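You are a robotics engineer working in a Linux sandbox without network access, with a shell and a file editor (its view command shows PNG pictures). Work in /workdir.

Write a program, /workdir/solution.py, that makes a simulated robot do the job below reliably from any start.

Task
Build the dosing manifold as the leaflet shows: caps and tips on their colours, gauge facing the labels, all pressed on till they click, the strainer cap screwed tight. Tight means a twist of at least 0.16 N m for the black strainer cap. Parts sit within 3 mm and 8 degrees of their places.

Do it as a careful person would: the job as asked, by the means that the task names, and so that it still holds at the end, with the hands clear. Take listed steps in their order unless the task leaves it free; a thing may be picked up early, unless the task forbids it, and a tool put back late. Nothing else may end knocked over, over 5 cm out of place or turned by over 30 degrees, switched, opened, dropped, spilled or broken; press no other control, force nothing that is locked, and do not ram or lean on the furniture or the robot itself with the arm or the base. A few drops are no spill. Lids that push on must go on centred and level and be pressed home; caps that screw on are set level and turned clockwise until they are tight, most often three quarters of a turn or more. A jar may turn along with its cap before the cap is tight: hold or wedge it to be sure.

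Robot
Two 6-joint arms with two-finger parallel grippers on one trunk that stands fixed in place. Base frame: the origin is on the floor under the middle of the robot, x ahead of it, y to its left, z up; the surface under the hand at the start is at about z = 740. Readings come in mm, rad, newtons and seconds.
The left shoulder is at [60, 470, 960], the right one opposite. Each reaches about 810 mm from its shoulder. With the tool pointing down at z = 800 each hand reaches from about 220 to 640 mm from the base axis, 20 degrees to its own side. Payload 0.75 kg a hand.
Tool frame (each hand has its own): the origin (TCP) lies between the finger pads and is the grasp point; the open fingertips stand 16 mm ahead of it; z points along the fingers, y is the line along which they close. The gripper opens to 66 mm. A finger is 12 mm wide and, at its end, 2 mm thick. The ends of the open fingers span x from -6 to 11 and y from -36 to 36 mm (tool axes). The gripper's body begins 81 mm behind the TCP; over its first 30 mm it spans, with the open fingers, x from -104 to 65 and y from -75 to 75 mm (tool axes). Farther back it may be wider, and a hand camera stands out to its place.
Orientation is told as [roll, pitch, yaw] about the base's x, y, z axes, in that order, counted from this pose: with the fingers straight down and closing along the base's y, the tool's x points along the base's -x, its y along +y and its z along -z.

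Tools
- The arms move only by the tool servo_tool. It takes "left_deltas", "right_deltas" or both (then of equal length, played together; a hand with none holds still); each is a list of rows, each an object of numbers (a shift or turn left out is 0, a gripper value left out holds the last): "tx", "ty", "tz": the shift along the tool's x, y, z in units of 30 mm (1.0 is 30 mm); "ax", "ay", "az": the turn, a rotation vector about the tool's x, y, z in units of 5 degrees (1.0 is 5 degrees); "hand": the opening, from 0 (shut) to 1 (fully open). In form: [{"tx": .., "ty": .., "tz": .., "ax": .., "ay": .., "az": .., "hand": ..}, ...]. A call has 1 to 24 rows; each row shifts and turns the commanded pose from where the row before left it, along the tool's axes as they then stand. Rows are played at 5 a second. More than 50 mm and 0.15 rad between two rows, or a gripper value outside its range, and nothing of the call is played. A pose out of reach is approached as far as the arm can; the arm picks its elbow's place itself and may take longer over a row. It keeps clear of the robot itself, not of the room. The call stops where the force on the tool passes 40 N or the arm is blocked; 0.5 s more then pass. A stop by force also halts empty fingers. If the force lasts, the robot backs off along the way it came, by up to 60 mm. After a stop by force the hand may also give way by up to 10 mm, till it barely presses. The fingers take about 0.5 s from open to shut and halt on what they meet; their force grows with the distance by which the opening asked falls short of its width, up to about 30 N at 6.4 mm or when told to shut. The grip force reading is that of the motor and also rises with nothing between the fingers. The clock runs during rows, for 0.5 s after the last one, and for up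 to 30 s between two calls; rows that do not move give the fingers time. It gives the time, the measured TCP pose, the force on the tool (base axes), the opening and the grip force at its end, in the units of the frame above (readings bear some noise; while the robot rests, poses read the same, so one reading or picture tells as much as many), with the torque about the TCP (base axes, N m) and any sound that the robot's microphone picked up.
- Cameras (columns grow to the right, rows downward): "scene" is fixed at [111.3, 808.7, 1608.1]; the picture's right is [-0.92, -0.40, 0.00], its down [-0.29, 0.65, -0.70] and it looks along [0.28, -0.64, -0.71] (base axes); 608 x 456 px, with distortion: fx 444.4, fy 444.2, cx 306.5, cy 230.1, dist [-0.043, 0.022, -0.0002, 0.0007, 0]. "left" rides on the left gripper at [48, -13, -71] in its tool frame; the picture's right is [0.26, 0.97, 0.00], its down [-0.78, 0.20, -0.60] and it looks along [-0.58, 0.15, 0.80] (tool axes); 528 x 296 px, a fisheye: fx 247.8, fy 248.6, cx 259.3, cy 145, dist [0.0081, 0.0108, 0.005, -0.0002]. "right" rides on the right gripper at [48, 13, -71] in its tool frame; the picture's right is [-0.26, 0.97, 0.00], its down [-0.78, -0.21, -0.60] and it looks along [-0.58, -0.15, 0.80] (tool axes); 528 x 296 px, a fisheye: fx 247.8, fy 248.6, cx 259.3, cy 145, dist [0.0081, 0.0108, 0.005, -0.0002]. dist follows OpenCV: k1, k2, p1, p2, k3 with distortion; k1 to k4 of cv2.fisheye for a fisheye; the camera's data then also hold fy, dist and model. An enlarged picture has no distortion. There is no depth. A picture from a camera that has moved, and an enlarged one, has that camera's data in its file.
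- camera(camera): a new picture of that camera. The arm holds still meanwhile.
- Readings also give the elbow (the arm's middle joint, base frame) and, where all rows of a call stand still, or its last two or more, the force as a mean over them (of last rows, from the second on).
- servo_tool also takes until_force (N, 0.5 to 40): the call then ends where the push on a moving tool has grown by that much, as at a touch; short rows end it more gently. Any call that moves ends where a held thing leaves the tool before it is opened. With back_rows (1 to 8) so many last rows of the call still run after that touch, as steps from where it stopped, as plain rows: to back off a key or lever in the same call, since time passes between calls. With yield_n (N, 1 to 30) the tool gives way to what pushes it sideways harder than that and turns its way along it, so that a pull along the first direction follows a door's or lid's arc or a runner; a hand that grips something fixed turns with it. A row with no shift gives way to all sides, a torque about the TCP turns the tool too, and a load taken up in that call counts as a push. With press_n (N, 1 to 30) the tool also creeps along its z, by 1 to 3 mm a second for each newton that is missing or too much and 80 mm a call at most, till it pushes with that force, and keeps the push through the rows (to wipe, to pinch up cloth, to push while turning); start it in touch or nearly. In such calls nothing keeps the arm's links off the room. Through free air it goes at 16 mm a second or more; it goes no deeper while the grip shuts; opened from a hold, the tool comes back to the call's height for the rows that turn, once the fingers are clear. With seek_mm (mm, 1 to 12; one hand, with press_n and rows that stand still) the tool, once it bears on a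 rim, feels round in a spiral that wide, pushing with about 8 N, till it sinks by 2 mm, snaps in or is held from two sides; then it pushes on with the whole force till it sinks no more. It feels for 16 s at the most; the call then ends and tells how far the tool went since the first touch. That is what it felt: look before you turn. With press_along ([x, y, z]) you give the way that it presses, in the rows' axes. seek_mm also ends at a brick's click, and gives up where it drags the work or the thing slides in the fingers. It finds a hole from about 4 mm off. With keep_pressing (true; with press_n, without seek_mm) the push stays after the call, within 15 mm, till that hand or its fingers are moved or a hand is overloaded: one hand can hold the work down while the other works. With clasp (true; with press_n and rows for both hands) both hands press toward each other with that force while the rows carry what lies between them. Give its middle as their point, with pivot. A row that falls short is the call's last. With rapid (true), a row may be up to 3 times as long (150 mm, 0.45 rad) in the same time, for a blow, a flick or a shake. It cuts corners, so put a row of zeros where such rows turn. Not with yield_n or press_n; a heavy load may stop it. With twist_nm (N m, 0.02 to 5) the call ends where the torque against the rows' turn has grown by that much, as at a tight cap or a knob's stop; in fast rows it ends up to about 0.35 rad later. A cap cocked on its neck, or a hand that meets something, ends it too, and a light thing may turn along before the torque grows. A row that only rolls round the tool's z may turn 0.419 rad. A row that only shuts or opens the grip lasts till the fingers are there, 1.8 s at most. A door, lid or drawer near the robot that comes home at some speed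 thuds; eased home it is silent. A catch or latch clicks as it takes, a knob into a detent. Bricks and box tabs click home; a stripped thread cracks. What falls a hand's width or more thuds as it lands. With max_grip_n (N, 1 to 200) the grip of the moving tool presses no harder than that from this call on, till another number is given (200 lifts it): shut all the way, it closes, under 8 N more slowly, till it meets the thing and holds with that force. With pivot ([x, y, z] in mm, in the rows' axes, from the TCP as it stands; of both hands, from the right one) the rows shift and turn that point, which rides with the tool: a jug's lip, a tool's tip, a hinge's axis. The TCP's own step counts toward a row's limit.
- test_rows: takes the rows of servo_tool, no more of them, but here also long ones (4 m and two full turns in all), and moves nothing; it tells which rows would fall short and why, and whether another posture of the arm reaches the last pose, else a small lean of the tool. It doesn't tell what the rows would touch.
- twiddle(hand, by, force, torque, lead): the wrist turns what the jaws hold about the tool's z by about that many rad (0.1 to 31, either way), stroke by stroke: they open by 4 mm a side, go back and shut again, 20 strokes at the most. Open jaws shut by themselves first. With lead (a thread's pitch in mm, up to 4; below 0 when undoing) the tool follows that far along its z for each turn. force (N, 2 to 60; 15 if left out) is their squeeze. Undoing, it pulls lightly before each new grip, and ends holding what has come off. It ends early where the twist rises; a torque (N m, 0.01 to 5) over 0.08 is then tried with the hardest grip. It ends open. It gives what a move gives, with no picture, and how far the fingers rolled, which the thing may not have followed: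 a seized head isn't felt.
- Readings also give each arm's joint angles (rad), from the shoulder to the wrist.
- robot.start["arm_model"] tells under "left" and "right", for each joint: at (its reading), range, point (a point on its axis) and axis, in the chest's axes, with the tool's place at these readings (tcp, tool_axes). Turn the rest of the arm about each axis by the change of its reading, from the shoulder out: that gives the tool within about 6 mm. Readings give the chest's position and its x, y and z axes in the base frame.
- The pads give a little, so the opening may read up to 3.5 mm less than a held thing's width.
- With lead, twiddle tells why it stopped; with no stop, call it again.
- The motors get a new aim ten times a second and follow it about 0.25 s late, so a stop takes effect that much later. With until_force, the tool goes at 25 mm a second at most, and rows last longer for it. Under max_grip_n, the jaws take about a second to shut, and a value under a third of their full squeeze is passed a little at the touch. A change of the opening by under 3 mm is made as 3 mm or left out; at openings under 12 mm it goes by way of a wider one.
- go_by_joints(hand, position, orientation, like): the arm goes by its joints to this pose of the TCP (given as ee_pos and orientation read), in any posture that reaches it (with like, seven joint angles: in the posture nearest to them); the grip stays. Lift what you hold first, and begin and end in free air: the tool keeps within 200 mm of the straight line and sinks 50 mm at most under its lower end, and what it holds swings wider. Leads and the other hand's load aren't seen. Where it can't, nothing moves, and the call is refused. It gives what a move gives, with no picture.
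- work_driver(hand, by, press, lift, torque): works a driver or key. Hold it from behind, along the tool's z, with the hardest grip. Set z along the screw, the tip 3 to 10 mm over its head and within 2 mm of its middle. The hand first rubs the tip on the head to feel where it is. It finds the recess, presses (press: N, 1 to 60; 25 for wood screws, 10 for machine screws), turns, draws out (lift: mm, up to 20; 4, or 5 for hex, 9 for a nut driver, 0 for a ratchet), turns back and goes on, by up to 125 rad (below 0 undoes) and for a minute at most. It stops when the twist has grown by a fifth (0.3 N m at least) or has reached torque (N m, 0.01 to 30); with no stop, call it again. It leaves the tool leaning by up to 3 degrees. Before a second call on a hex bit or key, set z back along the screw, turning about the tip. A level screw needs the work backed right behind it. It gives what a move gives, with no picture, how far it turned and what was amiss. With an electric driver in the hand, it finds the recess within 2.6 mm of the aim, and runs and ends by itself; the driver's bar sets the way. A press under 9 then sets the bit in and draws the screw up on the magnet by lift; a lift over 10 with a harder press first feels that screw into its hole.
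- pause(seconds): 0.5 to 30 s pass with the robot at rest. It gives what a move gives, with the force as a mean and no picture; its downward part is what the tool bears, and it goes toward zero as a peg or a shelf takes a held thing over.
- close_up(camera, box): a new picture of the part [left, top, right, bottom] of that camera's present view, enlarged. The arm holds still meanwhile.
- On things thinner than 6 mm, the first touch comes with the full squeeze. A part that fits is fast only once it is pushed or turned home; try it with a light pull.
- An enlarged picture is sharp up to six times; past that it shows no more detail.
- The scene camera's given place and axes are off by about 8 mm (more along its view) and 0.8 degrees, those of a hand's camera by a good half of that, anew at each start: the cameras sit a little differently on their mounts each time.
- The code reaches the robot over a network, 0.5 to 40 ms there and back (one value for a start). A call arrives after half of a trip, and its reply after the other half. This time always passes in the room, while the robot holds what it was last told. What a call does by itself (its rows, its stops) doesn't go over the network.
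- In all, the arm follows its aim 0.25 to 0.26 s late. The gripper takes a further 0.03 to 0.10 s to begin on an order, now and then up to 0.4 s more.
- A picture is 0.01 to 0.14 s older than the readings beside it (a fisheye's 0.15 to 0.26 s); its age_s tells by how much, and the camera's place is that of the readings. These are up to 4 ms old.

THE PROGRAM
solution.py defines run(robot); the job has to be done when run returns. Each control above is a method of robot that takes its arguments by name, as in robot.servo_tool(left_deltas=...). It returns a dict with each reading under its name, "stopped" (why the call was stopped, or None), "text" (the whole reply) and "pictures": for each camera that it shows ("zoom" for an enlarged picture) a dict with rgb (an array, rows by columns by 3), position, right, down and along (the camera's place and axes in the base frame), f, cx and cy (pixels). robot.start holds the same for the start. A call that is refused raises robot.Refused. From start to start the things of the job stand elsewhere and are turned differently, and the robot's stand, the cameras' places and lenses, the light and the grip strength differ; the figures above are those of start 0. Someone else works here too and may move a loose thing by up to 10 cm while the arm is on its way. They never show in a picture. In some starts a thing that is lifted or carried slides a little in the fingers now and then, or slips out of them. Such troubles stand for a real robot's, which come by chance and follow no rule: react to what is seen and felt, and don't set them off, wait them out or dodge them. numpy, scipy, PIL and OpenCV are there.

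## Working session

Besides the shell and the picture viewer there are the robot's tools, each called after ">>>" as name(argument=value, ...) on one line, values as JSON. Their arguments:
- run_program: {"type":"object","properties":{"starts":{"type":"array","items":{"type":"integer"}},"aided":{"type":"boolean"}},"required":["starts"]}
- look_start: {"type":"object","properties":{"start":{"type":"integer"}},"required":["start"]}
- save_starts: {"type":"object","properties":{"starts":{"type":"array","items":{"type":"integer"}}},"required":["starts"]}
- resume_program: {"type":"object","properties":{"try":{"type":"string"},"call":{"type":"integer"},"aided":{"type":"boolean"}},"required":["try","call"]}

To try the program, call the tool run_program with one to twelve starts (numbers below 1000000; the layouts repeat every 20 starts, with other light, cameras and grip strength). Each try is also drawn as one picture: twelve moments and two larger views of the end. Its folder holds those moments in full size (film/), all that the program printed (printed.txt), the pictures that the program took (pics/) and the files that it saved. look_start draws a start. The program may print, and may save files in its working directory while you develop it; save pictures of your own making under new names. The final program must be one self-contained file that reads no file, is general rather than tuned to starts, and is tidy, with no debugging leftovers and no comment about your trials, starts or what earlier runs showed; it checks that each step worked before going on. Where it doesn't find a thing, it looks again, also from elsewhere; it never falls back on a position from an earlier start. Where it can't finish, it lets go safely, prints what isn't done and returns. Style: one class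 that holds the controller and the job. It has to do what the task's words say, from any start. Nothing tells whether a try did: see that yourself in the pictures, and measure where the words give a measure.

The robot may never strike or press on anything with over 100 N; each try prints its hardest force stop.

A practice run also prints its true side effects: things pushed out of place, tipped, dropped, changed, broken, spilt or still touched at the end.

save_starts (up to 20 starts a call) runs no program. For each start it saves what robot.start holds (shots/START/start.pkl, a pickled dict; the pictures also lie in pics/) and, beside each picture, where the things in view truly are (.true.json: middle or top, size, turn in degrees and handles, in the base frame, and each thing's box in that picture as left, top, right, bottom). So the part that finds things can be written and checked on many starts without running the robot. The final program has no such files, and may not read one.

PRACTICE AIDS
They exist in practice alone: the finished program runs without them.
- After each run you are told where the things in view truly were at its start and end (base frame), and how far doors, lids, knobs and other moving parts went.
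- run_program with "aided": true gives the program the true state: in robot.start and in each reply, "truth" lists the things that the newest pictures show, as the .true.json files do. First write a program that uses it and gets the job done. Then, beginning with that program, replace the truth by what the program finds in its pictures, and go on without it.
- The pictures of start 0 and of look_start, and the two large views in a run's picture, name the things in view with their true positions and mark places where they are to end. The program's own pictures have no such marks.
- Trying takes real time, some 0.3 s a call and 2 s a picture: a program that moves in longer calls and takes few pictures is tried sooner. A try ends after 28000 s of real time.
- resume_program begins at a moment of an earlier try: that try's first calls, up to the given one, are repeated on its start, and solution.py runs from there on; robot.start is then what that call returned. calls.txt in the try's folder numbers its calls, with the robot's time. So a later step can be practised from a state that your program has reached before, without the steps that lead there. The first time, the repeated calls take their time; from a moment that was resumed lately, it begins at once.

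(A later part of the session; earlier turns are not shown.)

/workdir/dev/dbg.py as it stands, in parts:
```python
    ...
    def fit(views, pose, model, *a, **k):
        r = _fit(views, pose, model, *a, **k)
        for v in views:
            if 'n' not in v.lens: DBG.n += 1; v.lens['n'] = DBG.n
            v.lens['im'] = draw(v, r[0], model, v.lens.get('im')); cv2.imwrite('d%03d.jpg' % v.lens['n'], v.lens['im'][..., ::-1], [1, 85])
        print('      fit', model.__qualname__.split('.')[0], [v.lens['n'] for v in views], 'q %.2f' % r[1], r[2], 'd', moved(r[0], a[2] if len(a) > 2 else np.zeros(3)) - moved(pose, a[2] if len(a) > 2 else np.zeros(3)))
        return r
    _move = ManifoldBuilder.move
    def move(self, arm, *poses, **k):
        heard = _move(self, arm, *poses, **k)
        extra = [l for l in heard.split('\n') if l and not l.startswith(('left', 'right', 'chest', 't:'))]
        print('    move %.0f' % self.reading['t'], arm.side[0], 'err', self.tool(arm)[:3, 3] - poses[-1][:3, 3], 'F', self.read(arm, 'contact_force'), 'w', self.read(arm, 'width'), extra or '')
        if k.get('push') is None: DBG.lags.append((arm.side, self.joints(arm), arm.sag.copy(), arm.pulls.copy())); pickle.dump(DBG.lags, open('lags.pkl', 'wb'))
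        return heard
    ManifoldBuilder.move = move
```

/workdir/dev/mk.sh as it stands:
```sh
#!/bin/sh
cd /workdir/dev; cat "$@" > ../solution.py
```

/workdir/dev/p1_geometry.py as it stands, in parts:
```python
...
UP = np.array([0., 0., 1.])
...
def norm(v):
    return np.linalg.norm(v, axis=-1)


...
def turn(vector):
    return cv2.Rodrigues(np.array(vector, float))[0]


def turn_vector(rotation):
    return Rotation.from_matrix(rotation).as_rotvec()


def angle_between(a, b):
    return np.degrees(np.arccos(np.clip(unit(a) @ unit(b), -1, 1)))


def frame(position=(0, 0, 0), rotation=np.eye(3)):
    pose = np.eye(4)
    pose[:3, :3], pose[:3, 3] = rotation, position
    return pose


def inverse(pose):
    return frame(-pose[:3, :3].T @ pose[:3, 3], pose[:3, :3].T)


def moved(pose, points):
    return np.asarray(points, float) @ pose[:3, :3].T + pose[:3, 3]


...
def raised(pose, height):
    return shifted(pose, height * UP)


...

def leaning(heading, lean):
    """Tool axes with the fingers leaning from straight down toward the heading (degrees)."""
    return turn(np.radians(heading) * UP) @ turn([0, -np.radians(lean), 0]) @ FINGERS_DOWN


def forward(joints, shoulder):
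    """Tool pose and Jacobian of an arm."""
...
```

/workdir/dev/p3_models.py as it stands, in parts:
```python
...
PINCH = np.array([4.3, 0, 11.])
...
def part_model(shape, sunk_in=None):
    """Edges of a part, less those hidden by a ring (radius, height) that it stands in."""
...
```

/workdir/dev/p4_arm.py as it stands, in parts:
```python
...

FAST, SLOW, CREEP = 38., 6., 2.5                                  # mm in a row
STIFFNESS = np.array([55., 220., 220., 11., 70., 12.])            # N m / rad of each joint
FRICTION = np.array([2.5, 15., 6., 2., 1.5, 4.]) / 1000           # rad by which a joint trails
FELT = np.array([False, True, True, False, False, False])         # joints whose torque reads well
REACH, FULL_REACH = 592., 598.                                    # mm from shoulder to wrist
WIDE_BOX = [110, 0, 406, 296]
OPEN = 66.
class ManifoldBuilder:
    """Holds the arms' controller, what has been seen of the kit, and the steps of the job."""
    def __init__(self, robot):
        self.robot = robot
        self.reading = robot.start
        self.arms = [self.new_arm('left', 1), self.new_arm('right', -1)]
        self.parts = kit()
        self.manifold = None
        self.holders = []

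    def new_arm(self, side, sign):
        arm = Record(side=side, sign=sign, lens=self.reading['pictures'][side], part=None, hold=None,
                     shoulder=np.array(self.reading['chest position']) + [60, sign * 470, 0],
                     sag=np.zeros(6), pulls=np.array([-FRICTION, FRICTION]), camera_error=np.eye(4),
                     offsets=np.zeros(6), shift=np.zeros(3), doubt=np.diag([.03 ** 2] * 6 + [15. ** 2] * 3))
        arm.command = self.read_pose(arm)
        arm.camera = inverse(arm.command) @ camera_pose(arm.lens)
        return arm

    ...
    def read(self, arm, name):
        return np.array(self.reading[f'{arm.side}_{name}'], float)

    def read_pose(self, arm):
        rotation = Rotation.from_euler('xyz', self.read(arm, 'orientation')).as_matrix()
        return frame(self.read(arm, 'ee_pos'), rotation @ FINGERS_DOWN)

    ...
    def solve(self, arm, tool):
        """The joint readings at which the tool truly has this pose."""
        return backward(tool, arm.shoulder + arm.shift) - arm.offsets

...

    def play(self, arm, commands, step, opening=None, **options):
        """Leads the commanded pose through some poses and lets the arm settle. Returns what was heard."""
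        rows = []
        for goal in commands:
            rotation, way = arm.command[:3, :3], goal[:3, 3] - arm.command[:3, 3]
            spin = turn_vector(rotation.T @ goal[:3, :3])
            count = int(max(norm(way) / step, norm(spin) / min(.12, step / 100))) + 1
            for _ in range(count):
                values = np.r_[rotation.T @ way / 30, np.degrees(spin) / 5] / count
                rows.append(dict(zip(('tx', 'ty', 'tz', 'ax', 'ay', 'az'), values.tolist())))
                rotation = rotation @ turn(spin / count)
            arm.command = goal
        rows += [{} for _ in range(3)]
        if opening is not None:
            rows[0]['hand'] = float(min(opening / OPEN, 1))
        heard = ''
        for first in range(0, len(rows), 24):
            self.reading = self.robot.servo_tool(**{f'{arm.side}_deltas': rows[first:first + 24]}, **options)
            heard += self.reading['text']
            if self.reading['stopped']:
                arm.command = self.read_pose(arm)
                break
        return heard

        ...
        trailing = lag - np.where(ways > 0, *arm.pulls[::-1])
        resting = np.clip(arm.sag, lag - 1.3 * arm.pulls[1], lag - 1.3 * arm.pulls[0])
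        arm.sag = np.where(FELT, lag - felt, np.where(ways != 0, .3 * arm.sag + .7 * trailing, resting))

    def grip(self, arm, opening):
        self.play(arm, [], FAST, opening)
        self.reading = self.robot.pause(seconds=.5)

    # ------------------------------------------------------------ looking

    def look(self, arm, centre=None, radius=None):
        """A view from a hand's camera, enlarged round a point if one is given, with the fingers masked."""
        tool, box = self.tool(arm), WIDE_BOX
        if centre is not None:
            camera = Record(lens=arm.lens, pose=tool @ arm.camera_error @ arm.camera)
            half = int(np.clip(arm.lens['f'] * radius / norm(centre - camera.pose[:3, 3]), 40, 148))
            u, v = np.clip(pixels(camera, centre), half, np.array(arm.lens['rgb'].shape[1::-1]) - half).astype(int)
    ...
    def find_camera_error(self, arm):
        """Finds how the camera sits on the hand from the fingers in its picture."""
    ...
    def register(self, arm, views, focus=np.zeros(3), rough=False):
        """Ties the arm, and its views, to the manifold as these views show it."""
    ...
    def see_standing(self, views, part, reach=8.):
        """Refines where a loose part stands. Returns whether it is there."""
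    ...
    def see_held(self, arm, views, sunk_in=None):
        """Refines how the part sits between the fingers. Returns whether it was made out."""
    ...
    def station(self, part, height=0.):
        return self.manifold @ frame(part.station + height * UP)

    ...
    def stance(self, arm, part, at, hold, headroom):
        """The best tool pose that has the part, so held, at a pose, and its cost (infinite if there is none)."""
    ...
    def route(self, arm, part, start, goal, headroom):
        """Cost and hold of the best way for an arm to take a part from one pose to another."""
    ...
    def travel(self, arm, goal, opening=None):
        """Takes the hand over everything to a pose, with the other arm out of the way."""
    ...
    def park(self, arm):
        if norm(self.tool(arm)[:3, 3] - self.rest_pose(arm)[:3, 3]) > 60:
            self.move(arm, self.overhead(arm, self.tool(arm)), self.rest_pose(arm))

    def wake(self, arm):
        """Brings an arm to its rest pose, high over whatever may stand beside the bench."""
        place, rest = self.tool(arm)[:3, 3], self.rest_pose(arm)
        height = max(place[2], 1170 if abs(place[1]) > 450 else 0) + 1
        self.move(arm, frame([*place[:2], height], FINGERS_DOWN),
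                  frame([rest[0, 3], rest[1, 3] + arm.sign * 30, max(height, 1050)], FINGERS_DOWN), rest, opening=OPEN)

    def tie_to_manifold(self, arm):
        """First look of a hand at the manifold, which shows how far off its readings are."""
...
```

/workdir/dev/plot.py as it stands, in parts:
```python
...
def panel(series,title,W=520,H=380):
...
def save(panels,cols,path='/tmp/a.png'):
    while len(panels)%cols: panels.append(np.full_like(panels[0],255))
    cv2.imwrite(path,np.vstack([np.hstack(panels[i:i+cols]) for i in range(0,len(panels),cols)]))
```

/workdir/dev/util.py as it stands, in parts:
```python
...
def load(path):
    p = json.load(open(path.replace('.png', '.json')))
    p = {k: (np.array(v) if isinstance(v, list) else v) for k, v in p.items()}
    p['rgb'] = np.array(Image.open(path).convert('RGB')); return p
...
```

>>> run_program(starts=[0,3,5])

```text
start 0: the program ran to its end; ended at 251 s after 228 calls; force stops 0; side effects: none; picture: runs/017_start0/film.png
truly, at the start (base frame, mm): white venturi insert middle [615.0, 205.0, 766.0], turned -90.0 degrees; white venturi insert middle [615.0, 140.0, 766.0], turned -90.0 degrees; white venturi insert middle [615.0, -270.0, 766.0], turned -90.0 degrees; white venturi insert middle [615.0, -335.0, 766.0], turned -90.0 degrees; steel mesh strainer middle [625.0, 60.0, 766.0], turned -90.0 degrees; red valve cap middle [450.0, -275.0, 770.0], turned -90.0 degrees; red metering tip middle [525.0, 220.0, 763.0], turned -90.0 degrees; yellow valve cap middle [450.0, 145.0, 770.0], turned -90.0 degrees; yellow metering tip middle [525.0, -350.0, 763.0], turned -90.0 degrees; blue valve cap middle [450.0, -350.0, 770.0], turned -90.0 degrees; blue metering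 tip middle [525.0, 150.0, 763.0], turned -90.0 degrees; green valve cap middle [450.0, 220.0, 770.0], turned -90.0 degrees; green metering tip middle [525.0, -280.0, 763.0], turned -90.0 degrees; black strainer cap middle [625.0, -65.0, 769.0], turned -90.0 degrees; pressure gauge middle [625.0, -185.0, 784.0], turned -90.0 degrees; orange towel middle [542.0, -520.0, 763.0], its own corners [[518.0, -564.0, 743.0], [651.0, -635.0, 751.0], [655.0, -569.0, 765.0], [405.0, -508.0, 743.0]], 26% lying open
truly, at the end (base frame, mm): white venturi insert middle [615.0, 205.0, 766.0], turned -90.0 degrees; white venturi insert middle [615.0, 140.0, 766.0], turned -90.0 degrees; white venturi insert middle [615.0, -270.0, 766.0], turned -90.0 degrees; white venturi insert middle [615.0, -335.0, 766.0], turned -90.0 degrees; steel mesh strainer middle [625.0, 60.0, 766.0], turned -90.0 degrees; red valve cap middle [450.0, -275.0, 770.0], turned -90.0 degrees; red metering tip middle [525.0, 220.0, 763.0], turned -90.0 degrees; yellow valve cap middle [450.0, 145.0, 770.0], turned -90.0 degrees; yellow metering tip middle [525.0, -350.0, 763.0], turned -90.0 degrees; blue valve cap middle [450.0, -350.0, 770.0], turned -90.0 degrees; blue metering tip middle [525.0, 150.0, 763.0], turned -90.0 degrees; green valve cap middle [450.0, 220.0, 770.0], turned -90.0 degrees; green metering tip middle [525.0, -280.0, 763.0], turned -90.0 degrees; black strainer cap middle [625.0, -65.0, 769.0], turned -90.0 degrees; pressure gauge middle [625.0, -185.0, 784.0], turned -90.0 degrees; teal work t-shirt middle [561.0, 394.0, 786.0], its own corners (two of the hem, then the upper outer ends) [[604.0, 492.0, 742.0], [585.0, 460.0, 741.0], [521.0, 490.0, 771.0], [536.0, 490.0, 744.0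]], the middle of its top edge [539.0, 335.0, 819.0], 12% lying open
    move 5 l err [ 0.7  2.8 -4.4] F [1.1 0.2 5.4] w 65.9 
    move 8 r err [-2.0 -1.4 -3.2] F [1.3 1.1 4.9] w 65.9 
    move 131 l err [-0.6 -1.5  0.5] F [ 8.3 -6.7 -1.6] w 65.9 
    move 251 r err [-0.3 -0.4 -2.8] F [ 6.1  4.7 -2.1] w 65.9

start 3: the program ran to its end; ended at 245 s after 228 calls; force stops 0; side effects: none; picture: runs/017_start3/film.png
truly, at the start (base frame, mm): white venturi insert middle [615.0, 205.0, 766.0], turned -90.0 degrees; white venturi insert middle [615.0, 140.0, 766.0], turned -90.0 degrees; white venturi insert middle [615.0, -270.0, 766.0], turned -90.0 degrees; white venturi insert middle [615.0, -335.0, 766.0], turned -90.0 degrees; steel mesh strainer middle [625.0, 60.0, 766.0], turned -90.0 degrees; red valve cap middle [450.0, -275.0, 770.0], turned -90.0 degrees; red metering tip middle [525.0, 220.0, 763.0], turned -90.0 degrees; yellow valve cap middle [450.0, 145.0, 770.0], turned -90.0 degrees; yellow metering tip middle [525.0, -350.0, 763.0], turned -90.0 degrees; blue valve cap middle [450.0, -350.0, 770.0], turned -90.0 degrees; blue metering tip middle [525.0, 150.0, 763.0], turned -90.0 degrees; green valve cap middle [450.0, 220.0, 770.0], turned -90.0 degrees; green metering tip middle [525.0, -280.0, 763.0], turned -90.0 degrees; black strainer cap middle [625.0, -65.0, 769.0], turned -90.0 degrees; pressure gauge middle [625.0, -185.0, 784.0], turned -90.0 degrees; manifold block middle [490.0, -62.0, 780.0], turned -90.0 degrees
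truly, at the end (base frame, mm): white venturi insert middle [615.0, 205.0, 766.0], turned -90.0 degrees; white venturi insert middle [615.0, 140.0, 766.0], turned -90.0 degrees; white venturi insert middle [615.0, -270.0, 766.0], turned -90.0 degrees; white venturi insert middle [615.0, -335.0, 766.0], turned -90.0 degrees; steel mesh strainer middle [625.0, 60.0, 766.0], turned -90.0 degrees; red valve cap middle [450.0, -275.0, 770.0], turned -90.0 degrees; red metering tip middle [525.0, 220.0, 763.0], turned -90.0 degrees; yellow valve cap middle [450.0, 145.0, 770.0], turned -90.0 degrees; yellow metering tip middle [525.0, -350.0, 763.0], turned -90.0 degrees; blue valve cap middle [450.0, -350.0, 770.0], turned -90.0 degrees; blue metering tip middle [525.0, 150.0, 763.0], turned -90.0 degrees; green valve cap middle [450.0, 220.0, 770.0], turned -90.0 degrees; green metering tip middle [525.0, -280.0, 763.0], turned -90.0 degrees; black strainer cap middle [625.0, -65.0, 769.0], turned -90.0 degrees; pressure gauge middle [625.0, -185.0, 784.0], turned -90.0 degrees; teal work t-shirt middle [562.0, 393.0, 785.0], its own corners (two of the hem, then the upper outer ends) [[604.0, 493.0, 742.0], [585.0, 460.0, 741.0], [521.0, 490.0, 771.0], [536.0, 491.0, 744.0]], the middle of its top edge [539.0, 332.0, 816.0], 13% lying open
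    move 4 l err [-1.6  1.8 -2.2] F [ 1.1 -0.9  5.1] w 66.0 
    move 8 r err [-0.8 -0.9 -2.4] F [0.3 0.0 4.8] w 66.0 
    move 128 l err [-1.0  0.4 -5.6] F [10.5 -7.2 -1.6] w 66.0 
    move 245 r err [-1.3 -1.5 -4.3] F [ 7.5  6.3 -1.3] w 66.0

start 5: the program ran to its end; ended at 248 s after 228 calls; force stops 0; side effects: none; picture: runs/017_start5/film.png
truly, at the start (base frame, mm): white venturi insert middle [615.0, 205.0, 766.0], turned -90.0 degrees; white venturi insert middle [615.0, 140.0, 766.0], turned -90.0 degrees; white venturi insert middle [615.0, -270.0, 766.0], turned -90.0 degrees; white venturi insert middle [615.0, -335.0, 766.0], turned -90.0 degrees; steel mesh strainer middle [625.0, 60.0, 766.0], turned -90.0 degrees; red valve cap middle [450.0, -275.0, 770.0], turned -90.0 degrees; red metering tip middle [525.0, 220.0, 763.0], turned -90.0 degrees; yellow valve cap middle [450.0, 145.0, 770.0], turned -90.0 degrees; yellow metering tip middle [525.0, -350.0, 763.0], turned -90.0 degrees; blue valve cap middle [450.0, -350.0, 770.0], turned -90.0 degrees; blue metering tip middle [525.0, 150.0, 763.0], turned -90.0 degrees; green valve cap middle [450.0, 220.0, 770.0], turned -90.0 degrees; green metering tip middle [525.0, -280.0, 763.0], turned -90.0 degrees; black strainer cap middle [625.0, -65.0, 769.0], turned -90.0 degrees; pressure gauge middle [625.0, -185.0, 784.0], turned -90.0 degrees; orange towel middle [542.0, -520.0, 763.0], its own corners [[518.0, -564.0, 743.0], [651.0, -635.0, 751.0], [655.0, -569.0, 765.0], [405.0, -508.0, 743.0]], 26% lying open
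truly, at the end (base frame, mm): white venturi insert middle [615.0, 205.0, 766.0], turned -90.0 degrees; white venturi insert middle [615.0, 140.0, 766.0], turned -90.0 degrees; white venturi insert middle [615.0, -270.0, 766.0], turned -90.0 degrees; white venturi insert middle [615.0, -335.0, 766.0], turned -90.0 degrees; steel mesh strainer middle [625.0, 60.0, 766.0], turned -90.0 degrees; red valve cap middle [450.0, -275.0, 770.0], turned -90.0 degrees; red metering tip middle [525.0, 220.0, 763.0], turned -90.0 degrees; yellow valve cap middle [450.0, 145.0, 770.0], turned -90.0 degrees; yellow metering tip middle [525.0, -350.0, 763.0], turned -90.0 degrees; blue valve cap middle [450.0, -350.0, 770.0], turned -90.0 degrees; blue metering tip middle [525.0, 150.0, 763.0], turned -90.0 degrees; green valve cap middle [450.0, 220.0, 770.0], turned -90.0 degrees; green metering tip middle [525.0, -280.0, 763.0], turned -90.0 degrees; black strainer cap middle [625.0, -65.0, 769.0], turned -90.0 degrees; pressure gauge middle [625.0, -185.0, 784.0], turned -90.0 degrees; teal work t-shirt middle [561.0, 394.0, 786.0], its own corners (two of the hem, then the upper outer ends) [[604.0, 492.0, 742.0], [585.0, 460.0, 741.0], [521.0, 490.0, 770.0], [536.0, 490.0, 744.0]], the middle of its top edge [539.0, 335.0, 819.0], 12% lying open
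    move 5 l err [ 0.4  2.3 -5.4] F [2.0 0.0 5.3] w 65.9 
    move 8 r err [-0.9 -0.1 -3.4] F [-0.4 -0.2  4.3] w 65.9 
    move 130 l err [-0.7 -1.3 -0.4] F [ 8.6 -6.6 -1.6] w 65.9 
    move 248 r err [ 0.4 -0.5 -4.9] F [ 9.1  5.1 -1.9] w 65.9
```

```bash
cd /workdir/dev; cat > an9.py <<'EOF'
import pickle, glob
exec(open('p1_geometry.py').read()); from plot import *
np.set_printoptions(linewidth=200,suppress=True,precision=3)
S=[[] for j in range(6)]; D=[]
for g,d in enumerate(['017_start0','017_start3','017_start5']):
    for side,q0,q,qa,sh in pickle.load(open('../runs/%s/out.pkl'%d,'rb')):
        e=300*np.sin(q[1])+60*np.cos(q[1]); w=300*np.sin(q[1]+q[2]); T=forward(q,sh)[0]; t=(T[:2,2]@[np.cos(q[0]),np.sin(q[0])])*200; side_=(T[:2,2]@[-np.sin(q[0]),np.cos(q[0])])*200
        D.append((g*2+(side=='left'),e,w,t,side_,*(1e3*(q0-q)),*(1e3*(q-qa))))
D=np.array(D)
for j in range(6):
    for g in range(6):
        for s,m in((1,'^'),(-1,'v')):
            k=(D[:,0]==g)&(s*D[:,11+j]>4); x=[D[:,1]+D[:,2],D[:,1]+.6*D[:,2]+.2*D[:,3],D[:,2]+.4*D[:,3],D[:,4],D[:,3],D[:,3]][j]
            if k.any(): S[j].append((x[k],D[k,5+j],g,m))
    for s in (1,-1):
        k=s*D[:,11+j]>4; A=np.c_[np.ones(k.sum()),D[k,1:5]/100]; X=np.linalg.lstsq(A,D[k,5+j],rcond=None)[0]; r=D[k,5+j]-A@X
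        print(j+1,s,k.sum(),'mean %.1f sd %.1f'%(D[k,5+j].mean(),D[k,5+j].std()),X,'res %.1f'%r.std(),np.array([r[D[k,0]==g].mean() for g in range(6)]).round(1))
save([panel(S[j],'joint %d: lag vs lever'%(j+1)) for j in range(6)],3)
EOF
python3 an9.py
```

```text
1 1 84 mean 1.2 sd 1.5 [10.894  0.029 -3.2   -1.409 -0.575] res 1.4 [ 0.   0.2 -0.1  0.1 -0.6  0.3]
1 -1 84 mean -1.4 sd 1.5 [-13.991   0.234   3.894   2.035  -1.346] res 1.2 [-0.3 -0.1 -0.1 -0.1  0.6 -0. ]
2 1 84 mean -5.9 sd 2.4 [ 0.507 -2.379 -0.741 -0.269  1.421] res 1.8 [-0.   1.   0.9 -0.7 -0.1 -1. ]
2 -1 84 mean -32.9 sd 5.0 [-0.491 -6.84  -6.685 -2.514 -0.952] res 1.4 [-0.5 -0.3 -0.3 -0.3  0.5  0.9]
3 1 84 mean -1.5 sd 3.3 [15.736  0.736 -6.365 -1.371  1.726] res 3.2 [ 0.4 -0.5 -0.5  1.2 -0.6  0.1]
3 -1 84 mean -13.9 sd 3.1 [-3.372  0.166 -3.338 -2.502 -2.522] res 3.0 [ 0.4 -0.5  0.3 -0.6  0.2  0.2]
4 1 84 mean 1.9 sd 4.3 [-9.236 -1.736  5.455 -1.024  6.004] res 3.9 [ 0.6  0.1 -0.3  0.8 -0.8 -0.3]
4 -1 82 mean -2.3 sd 3.9 [-0.324 -0.058 -0.909  0.983  3.875] res 3.8 [ 1.1 -0.4  0.1  0.4  0.6 -1.6]
5 1 81 mean 1.2 sd 3.4 [-0.613 -0.823  0.932  0.953 -1.019] res 3.4 [-1.3  0.7  0.8  1.3  0.1 -1.5]
5 -1 83 mean -4.4 sd 3.8 [ 3.697  1.439 -3.137 -2.864  0.012] res 3.7 [-0.1  1.1 -0.5 -1.4  0.3  0.5]
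6 1 82 mean 2.1 sd 3.9 [-25.515  -1.28   10.188   2.525  -1.131] res 3.7 [ 0.4  0.7 -0.8  0.   1.4 -1.5]
6 -1 83 mean -1.5 sd 4.5 [ 52.92    4.845 -22.448  -1.67   -3.192] res 4.1 [-0.6  0.2  0.3 -1.2  0.2  1. ]
```

View /tmp/a.png

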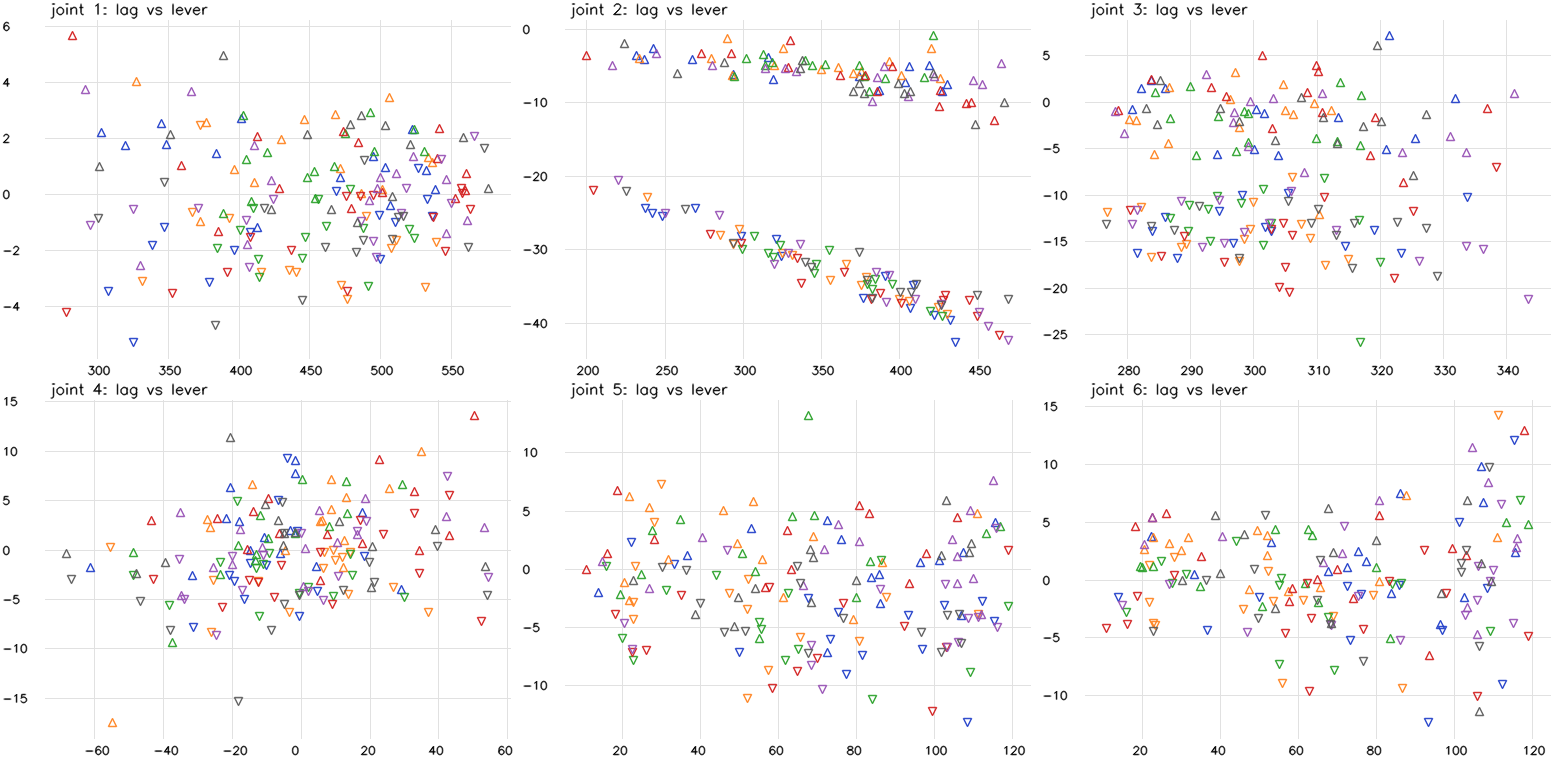

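```bash
cd /workdir/dev; cat > an10.py <<'EOF'
import pickle, glob
exec(open('p1_geometry.py').read())
np.set_printoptions(linewidth=200,suppress=True,precision=4)
R=[]
for d in ['017_start0','017_start3','017_start5']:
    for side,q0,q,qa,sh in pickle.load(open('../runs/%s/out.pkl'%d,'rb')):
        if abs(q-qa).min()>.003: R.append((q0,q,np.sign(q-qa),sh))
def levers(q,wt):
    e=300*np.sin(q[1])+60*np.cos(q[1]); w=300*np.sin(q[1]+q[2]); T,J=forward(q,np.zeros(3)); t=(T[:2,2]@[np.cos(q[0]),np.sin(q[0])])*200
    return np.array([0,e+wt[0]*w+wt[1]*t,w+wt[1]/wt[0]*t,-J[2,3],-J[2,4],0])
for wt in ((.6,.2),(.8,.2),(.8,.3),(1,.3),(.6,.1),(.7,.25)):
    A=[];y=[]
    for q0,q,s,sh in R:
        G=levers(q,wt); J=forward(q,sh)[1]; W=np.diag(1/np.array([.45]*3+[.0025]*3))@J
        X=np.c_[np.diag(s),np.diag(G)[:,1:5],np.diag(s*abs(G))[:,1:3]]
        A.append(W@X/1e3); y.append(W@(q0-q))
    A=np.vstack(A); y=np.concatenate(y); p=np.linalg.lstsq(A,y,rcond=None)[0]; r=(y-A@p).reshape(-1,6)*np.array([.45]*3+[2.5]*3)
    print(wt,'band',p[:6],'sag',p[6:10],'k',p[10:],'res',r.std(0).round(2),r.mean(0).round(2)); 
print(np.sqrt(np.diag(np.linalg.inv(A.T@A))))
EOF
python3 an10.py
```

```text
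(0.6, 0.2) band [1.1646 3.1065 8.9223 1.7059 2.6256 2.1279] sag [-0.0533 -0.0267 -0.0348 -0.0264] k [ 0.0275 -0.0092] res [0.47 0.52 0.57 2.44 2.42 2.35] [-0.06 -0.07  0.05 -0.24  0.01 -0.19]
(0.8, 0.2) band [1.1638 2.2309 9.697  1.7046 2.6163 2.1275] sag [-0.047  -0.0258 -0.0367 -0.0313] k [ 0.026 -0.012] res [0.47 0.52 0.56 2.43 2.4  2.35] [-0.02 -0.07  0.02 -0.26  0.19 -0.2 ]
(0.8, 0.3) band [1.1647 1.8073 8.1258 1.7056 2.6432 2.1289] sag [-0.0462 -0.0256 -0.0335 -0.0263] k [ 0.0266 -0.0064] res [0.47 0.52 0.55 2.44 2.39 2.35] [-0.01 -0.07 -0.   -0.27  0.06 -0.19]
(1, 0.3) band [1.1641 1.0214 8.9874 1.7043 2.6399 2.1284] sag [-0.0413 -0.025  -0.0351 -0.0301] k [ 0.0252 -0.0094] res [0.47 0.52 0.56 2.44 2.39 2.35] [ 0.01 -0.07 -0.03 -0.28  0.2  -0.2 ]
(0.6, 0.1) band [ 1.1635  3.505  10.2887  1.7055  2.576   2.1265] sag [-0.0543 -0.027  -0.0389 -0.0329] k [ 0.0269 -0.0144] res [0.47 0.52 0.61 2.44 2.44 2.36] [-0.07 -0.07  0.08 -0.22  0.18 -0.2 ]
(0.7, 0.25) band [1.1647 2.444  8.5022 1.7057 2.6355 2.1284] sag [-0.0495 -0.0261 -0.0341 -0.0264] k [ 0.0271 -0.0077] res [0.47 0.52 0.55 2.43 2.4  2.35] [-0.03 -0.07  0.02 -0.26  0.04 -0.19]
[0.0637 0.4734 1.6947 0.1518 0.1337 0.1967 0.0003 0.0007 0.007  0.0035 0.0012 0.0056]
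```

```bash
cd /workdir/dev; python3 - <<'EOF'
s=open('p1_geometry.py').read()
s=s.replace('''def leaning(heading''','''def between(start, end, share):
    spin = turn_vector(start[:3, :3].T @ end[:3, :3])
    return frame(start[:3, 3] + share * (end[:3, 3] - start[:3, 3]), start[:3, :3] @ turn(share * spin))


def leaning(heading''')
s=s.rstrip('\n')+'''


def trailing(joints):
    """By how much the commands lead the joints (rad): the part due to weight, and that due to friction."""
    sink = forward(joints, np.zeros(3))[1][2]
    elbow, wrist = sink[2] - sink[1], 300 * np.sin(joints[1] + joints[2])
    upper = elbow + .8 * wrist + .3 * (-sink[2] - wrist)
    lower = wrist + .375 * (-sink[2] - wrist)
    sag = np.array([0, -.0462 * upper, -.0256 * lower, .03 * sink[3], .03 * sink[4], 0])
    return sag / 1000, np.array([1.2, 1.8 + .0266 * abs(upper), 6.1, 1.7, 2.6, 2.1]) / 1000


'''
open('p1_geometry.py','w').write(s)
s=open('p4_arm.py').read()
a=s.index("    def play(self"); b=s.index("    # ------------------------------------------------------------ looking")
s=s[:a]+'''    def play(self, arm, commands, opening=None, **options):
        """Leads the commanded pose through some poses and lets the arm settle."""
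        rows = []
        for goal in commands:
            whole = inverse(arm.command) @ goal
            count = int(max(norm(whole[:3, 3]) / 48, norm(turn_vector(whole[:3, :3])) / .14)) + 1
            for left in range(count, 0, -1):
                pose = between(arm.command, goal, 1 / left)
                step = inverse(arm.command) @ pose
                values = np.r_[step[:3, 3] / 30, np.degrees(turn_vector(step[:3, :3])) / 5]
                rows.append(dict(zip(('tx', 'ty', 'tz', 'ax', 'ay', 'az'), values.tolist())))
                arm.command = pose
        rows += [{} for _ in range(3)]
        if opening is not None:
            rows[0]['hand'] = float(min(opening / OPEN, 1))
        self.heard = ''
        for first in range(0, len(rows), 24):
            self.reading = self.robot.servo_tool(**{f'{arm.side}_deltas': rows[first:first + 24]}, **options)
            self.heard += self.reading['text']
            if self.reading['stopped']:
                arm.command = self.read_pose(arm)
                return False
        return True

    def move(self, arm, *poses, step=FAST, push=None, opening=None, **options):
        """Moves the tool straight through true poses, leading each joint by its sag and friction.

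        With push (N, downward) the tool is taken to be in touch with something. Returns whether
        the move ran to its end.
        """
        joints, start = self.joints(arm), self.tool(arm)
        ways, commands = np.zeros(6), []
        for end in poses:
            length = max(norm(end[:3, 3] - start[:3, 3]), 250 * norm(turn_vector(start[:3, :3].T @ end[:3, :3])), 1e-6)
            gone = 0
            while gone < length:
                gone = min(length, gone + min(step, 3 + 2 * gone, 2 + .55 * (length - gone)))
                goal = self.solve(arm, between(start, end, gone / length))
                ways, joints = np.where(abs(goal - joints) > 1e-5, np.sign(goal - joints), ways), goal
                sag, friction = trailing(goal)
                load = -(push or 0) * forward(goal, arm.shoulder)[1][2] / 1000 / STIFFNESS
                commands.append(forward(goal + sag + ways * friction + load, arm.shoulder)[0])
            start = end
        done = self.play(arm, commands, opening, **options)
        if done and push is None:
            arm.command = forward(self.joints(arm) + sag + ways * friction, arm.shoulder)[0]
        return done

    def home_in(self, arm, goal, tolerance, point=PINCH, tries=5):
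        """Repeats a fine move until a point of the tool is within so many mm of its aim, sideways and in height."""
        for _ in range(tries):
            miss = moved(self.tool(arm), point) - moved(goal, point)
            if norm(miss[:2]) < tolerance[0] and abs(miss[2]) < tolerance[1]:
                return True
            if not self.move(arm, goal, step=SLOW):
                break
        return False

    def grip(self, arm, opening):
        self.play(arm, [], opening)
        self.reading = self.robot.pause(seconds=.5)

'''+s[b:]
s=s.replace("FAST, SLOW, CREEP = 38., 6., 2.5 ","FAST, SLOW, CREEP = 36., 6., 2.5 ")
s=s.replace('''FRICTION = np.array([2.5, 15., 6., 2., 1.5, 4.]) / 1000           # rad by which a joint trails
FELT = np.array([False, True, True, False, False, False])         # joints whose torque reads well
''','')
s=s.replace("sag=np.zeros(6), pulls=np.array([-FRICTION, FRICTION]), camera_error","camera_error")
s=s.replace("        self.holders = []\n","        self.holders = []\n        self.heard = ''\n")
open('p4_arm.py','w').write(s)
s=open('dbg.py').read()
a=s.index("    _move = ManifoldBuilder.move")
s=s[:a]+'''    _move = ManifoldBuilder.move
    def odd(text): return [l[:230] for l in text.split('\\n') if l and not l.startswith(('left_', 'right_', 'chest', 't:', 'stops so far', 'left joints', 'right joints'))]
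    def move(self, arm, *poses, **k):
        d = norm(self.tool(arm)[:3, 3] - poses[-1][:3, 3]); done = _move(self, arm, *poses, **k)
        print('    move %.0f' % self.reading['t'], arm.side[0], 'd %.0f' % d, 'push %s' % k['push'] if 'push' in k else '', 'err', self.tool(arm)[:3, 3] - poses[-1][:3, 3], 'F', self.read(arm, 'contact_force'), 'w', self.read(arm, 'width'), odd(self.heard) or '')
        return done
    ManifoldBuilder.move = move
import builtins, io
LOG = open('log.txt', 'w')
def print(*a, **k):
    builtins.print(*a, file=LOG, flush=True)
    if not str(a[0]).startswith('  '): builtins.print(*a)
'''
open('dbg.py','w').write(s)
EOF
cat > p5_exp.py <<'EOF'
    def pick(self, arm, part, hold):
        shape = part.shape
        opening = 2 * shape.radius + 14
        for back in (50, 18, 0, 0):
            goal = self.stance(arm, part, part.pose, hold, 20)[1] if back == 50 else part.pose @ grasp
            grasp = inverse(part.pose) @ goal
            if back == 50: self.travel(arm, goal @ frame(-back * UP), opening)
            elif back: self.move(arm, goal @ frame(-back * UP), step=SLOW)
            else: self.home_in(arm, goal, (1, .8))
            ok = self.see_standing([self.look(arm, moved(part.pose, shape.height / 2 * UP), shape.height * .6 + 12 + back / 5)], part)
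            miss = (part.pose @ grasp - self.tool(arm))[:3, 3]; print('  pick', back, ok, part.pose[:3, 3], 'miss', miss)
            if back == 0 and abs(miss).max() < 1.2: break
        self.grip(arm, 0)
        arm.part, arm.hold = part, inverse(self.tool(arm)) @ part.pose; part.state = 'held'
        self.move(arm, raised(self.tool(arm), 25), step=SLOW)
        self.see_held(arm, [self.look(arm, moved(self.tool(arm) @ arm.hold, shape.height / 2 * UP), shape.height * .6 + 12)])

    def sight(self, arm, held=True):
        part, shape = arm.part, arm.part.shape
        pose = self.tool(arm) @ arm.hold
        low, high = self.station(part)[:3, 3], moved(pose, shape.height * UP)
        views = [self.look(arm, (low + high) / 2, norm(high - low) * .45 + 14), self.look(arm)]
        depth = self.station(part, shape.mouth)[2, 3] - pose[2, 3]
        old = arm.hold
        a = self.see_held(arm, views[:1], (12.5, depth + 1) if shape.male and depth > -1 else None)
        b = self.register(arm, views[::-1], part.station + 10 * UP)
        local = inverse(self.station(part)) @ self.tool(arm) @ arm.hold
        print('   SIGHT', a, b, 'foot', local[:3, 3], 'tilt', np.degrees(local[:2, 2]), 'grip at', moved(inverse(arm.hold), PINCH), 'lean %.1f' % angle_between(arm.hold[:3, 2], -UP))
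        if not held: arm.hold = old
        return inverse(self.station(part)) @ self.tool(arm) @ arm.hold

    def foot(self, arm): return (inverse(self.station(arm.part)) @ self.tool(arm) @ arm.hold)[:3, 3]

    def aim(self, arm, heading, height):
        at = self.station(arm.part, height); tool = at @ inverse(arm.hold)
        if not arm.part.shape.round: return tool
        return at @ frame(rotation=turn((heading - np.arctan2(-tool[0, 1], tool[1, 1])) * UP)) @ inverse(arm.hold)

    def place(self, arm, hold):
        part, shape = arm.part, arm.part.shape
        tool = self.stance(arm, part, self.station(part, shape.seat), hold, shape.clear - shape.seat + 5)[1]; heading = np.arctan2(-tool[0, 1], tool[1, 1])
        self.travel(arm, self.aim(arm, heading, shape.clear + 6) @ frame(-18 * UP)); self.sight(arm)
        self.move(arm, self.aim(arm, heading, shape.clear + 10), self.aim(arm, heading, shape.clear + 4), step=SLOW); local = self.sight(arm)
        for attempt in range(3):
            for k in range(3):
                self.home_in(arm, self.aim(arm, heading, shape.mouth + 2), (.5, 1), arm.hold[:3, 3]); local = self.sight(arm)
                if norm(local[:2, 3]) < .7: break
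            print('  enter'); self.move(arm, self.aim(arm, heading, shape.mouth - 5), step=1.5, push=0); local = self.sight(arm, False)
            if local[2, 3] < shape.mouth - 2.5: break
            self.move(arm, self.aim(arm, heading, shape.mouth + 5), step=CREEP); local = self.sight(arm)
        else: print('no entry'); return False
        if shape.kind == 'lid': return self.screw(arm, heading)
        for F in (0, 3, 6, 9, 12, 15, 18, 21, 24, 27, 30):
            for rep in range(6):
                z = self.foot(arm)[2]
                done = self.move(arm, self.aim(arm, heading, z - (3 if F == 0 else 1.5)), step=CREEP, push=F); print('     foot', self.foot(arm))
                if z - self.foot(arm)[2] < 1.2 or odd(self.heard): break
            if F % 6 == 0 or odd(self.heard): self.sight(arm, False)
            if odd(self.heard): print('heard', F, self.foot(arm), odd(self.heard)); break
        self.release(arm)

    def release(self, arm):
        part, shape = arm.part, arm.part.shape
        self.move(arm, self.tool(arm), step=SLOW, push=0); self.grip(arm, 2 * shape.radius + 10)
        part.pose = self.tool(arm) @ arm.hold; part.state = 'home'; arm.part = None
        self.move(arm, raised(self.tool(arm), 12), step=SLOW)
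        views = [self.look(arm), self.look(arm, moved(part.pose, shape.height / 2 * UP), shape.height * .6 + 16)]
        self.register(arm, views, part.station)
        pose, q, n = fit(views[1:], part.pose, part_model(shape, (12.5, shape.mouth - shape.seat + 1) if shape.male else None), [3, 3, 3, .05, .05, 1e-4 if shape.round else .1], 1.2, shape.grip * UP)
        local = inverse(self.station(part)) @ pose; print(' FINAL', part.name, '%.2f' % q, local[:3, 3], np.degrees(turn_vector(local[:3, :3])))

    def do(self, arm, part):
        cost, hold = self.route(arm, part, part.pose, self.station(part, part.shape.seat), part.shape.clear - part.shape.seat + 5)
        print('==', part.name, arm.side, 'cost %.1f' % cost, 'lean %.0f' % angle_between(hold[:3, 2], -UP))
        self.pick(arm, part, hold); self.place(arm, hold)

    def setup(self, sides):
        self.manifold = frame([490, -65, 790])
        spots = [(615, 205), (615, 140), (615, -270), (615, -335), (450, -275), (450, 145), (450, -350), (450, 220), (525, 220), (525, -350), (525, 150), (525, -280), (625, 60), (625, -65), (625, -185)]
        for part, xy in zip(self.parts, spots): part.pose = frame([*xy, 750])
        for arm in self.arms: self.wake(arm)
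        for arm in self.arms:
            if arm.side in sides: print(self.find_camera_error(arm), arm.camera_error[:3, 3], self.tie_to_manifold(arm), arm.offsets * 1e3, arm.shift)

EOF
cat > x1.py <<'EOF'
def run(robot):
    b = ManifoldBuilder(robot); b.setup(['right']); L, R = b.arms
    for k in (2, 6, 11, 14): b.do(R, b.parts[k])
    b.park(R)
EOF
./mk.sh p1_geometry.py p2_vision.py p3_models.py p4_arm.py p5_exp.py dbg.py x1.py; python3 -c "
exec(open('p1_geometry.py').read())
q=np.array([.27,.65,1.27,0,1,0]); print(trailing(q))"
```

```text
(array([ 0.00000000e+00, -2.16220478e-02, -7.63803979e-03,  4.26325641e-19,
       -1.31738297e-03,  0.00000000e+00]), array([0.0012    , 0.01424906, 0.0061    , 0.0017    , 0.0026    ,
       0.0021    ]))
```

>>> run_program(starts=[0])

```text
start 0: the program ran to its end; ended at 272 s after 251 calls; force stops 1, the hardest at 40 N; side effects: none; picture: runs/018_start0/film.png
truly, at the start (base frame, mm): white venturi insert middle [615.0, 205.0, 766.0], turned -90.0 degrees; white venturi insert middle [615.0, 140.0, 766.0], turned -90.0 degrees; white venturi insert middle [615.0, -270.0, 766.0], turned -90.0 degrees; white venturi insert middle [615.0, -335.0, 766.0], turned -90.0 degrees; steel mesh strainer middle [625.0, 60.0, 766.0], turned -90.0 degrees; red valve cap middle [450.0, -275.0, 770.0], turned -90.0 degrees; red metering tip middle [525.0, 220.0, 763.0], turned -90.0 degrees; yellow valve cap middle [450.0, 145.0, 770.0], turned -90.0 degrees; yellow metering tip middle [525.0, -350.0, 763.0], turned -90.0 degrees; blue valve cap middle [450.0, -350.0, 770.0], turned -90.0 degrees; blue metering tip middle [525.0, 150.0, 763.0], turned -90.0 degrees; green valve cap middle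 [450.0, 220.0, 770.0], turned -90.0 degrees; green metering tip middle [525.0, -280.0, 763.0], turned -90.0 degrees; black strainer cap middle [625.0, -65.0, 769.0], turned -90.0 degrees; pressure gauge middle [625.0, -185.0, 784.0], turned -90.0 degrees; orange towel middle [542.0, -520.0, 763.0], its own corners [[518.0, -564.0, 743.0], [651.0, -635.0, 751.0], [655.0, -569.0, 765.0], [405.0, -508.0, 743.0]], 26% lying open
truly, at the end (base frame, mm): white venturi insert middle [615.0, 205.0, 766.0], turned -90.0 degrees; white venturi insert middle [615.0, 140.0, 766.0], turned -90.0 degrees; white venturi insert middle [615.0, -335.0, 766.0], turned -90.0 degrees; steel mesh strainer middle [625.0, 60.0, 766.0], turned -90.0 degrees; red valve cap middle [450.0, -275.0, 770.0], turned -90.0 degrees; red metering tip middle [525.0, 220.0, 763.0], turned -90.0 degrees; yellow valve cap middle [450.0, 145.0, 770.0], turned -90.0 degrees; yellow metering tip middle [525.0, -350.0, 763.0], turned -90.0 degrees; blue valve cap middle [512.0, -121.0, 811.0], turned -69.0 degrees; blue metering tip middle [525.0, 150.0, 763.0], turned -90.0 degrees; green valve cap middle [450.0, 220.0, 770.0], turned -90.0 degrees; green metering tip middle [466.0, -177.0, 807.0], turned -76.0 degrees; black strainer cap middle [625.0, -65.0, 769.0], turned -90.0 degrees; pressure gauge middle [513.0, 47.0, 828.0], turned -91.0 degrees; teal work t-shirt middle [561.0, 394.0, 786.0], its own corners (two of the hem, then the upper outer ends) [[604.0, 492.0, 742.0], [585.0, 460.0, 741.0], [521.0, 490.0, 770.0], [536.0, 490.0, 744.0]], the middle of its top edge [539.0, 335.0, 819.0], 12% lying open; manifold block middle [489.0, -62.0, 780.0], turned -90.0 degrees
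True [ 1.5  2.7 10.2] True [  3.5   9.3   8.0 -18.0  18.1 -10.6] [6.3 3.2 6.6]
== insert for the blue socket right cost 1.5 lean 15
no entry
== blue cap right cost 1.5 lean 15
heard 27 [ 0.4  0.3 -0.1] ['heard: snap']
 FINAL blue cap 0.80 [ 0.4  0.1 -0.2] [-0.3  0.4 20.8]
== green tip right cost 2.3 lean 15
heard 9 [0.0 0.0 4.7] ['heard: snap']
 FINAL green tip 0.71 [-0.0 -0.1  4.3] [-0.3  0.3 13.6]
== gauge right cost 7.0 lean 36
heard 15 [ 0.1 -0.1  4.1] ['heard: snap']
 FINAL gauge 0.82 [0.6 0.7 4.1] [ 1.0 -0.2 -1.0]
```

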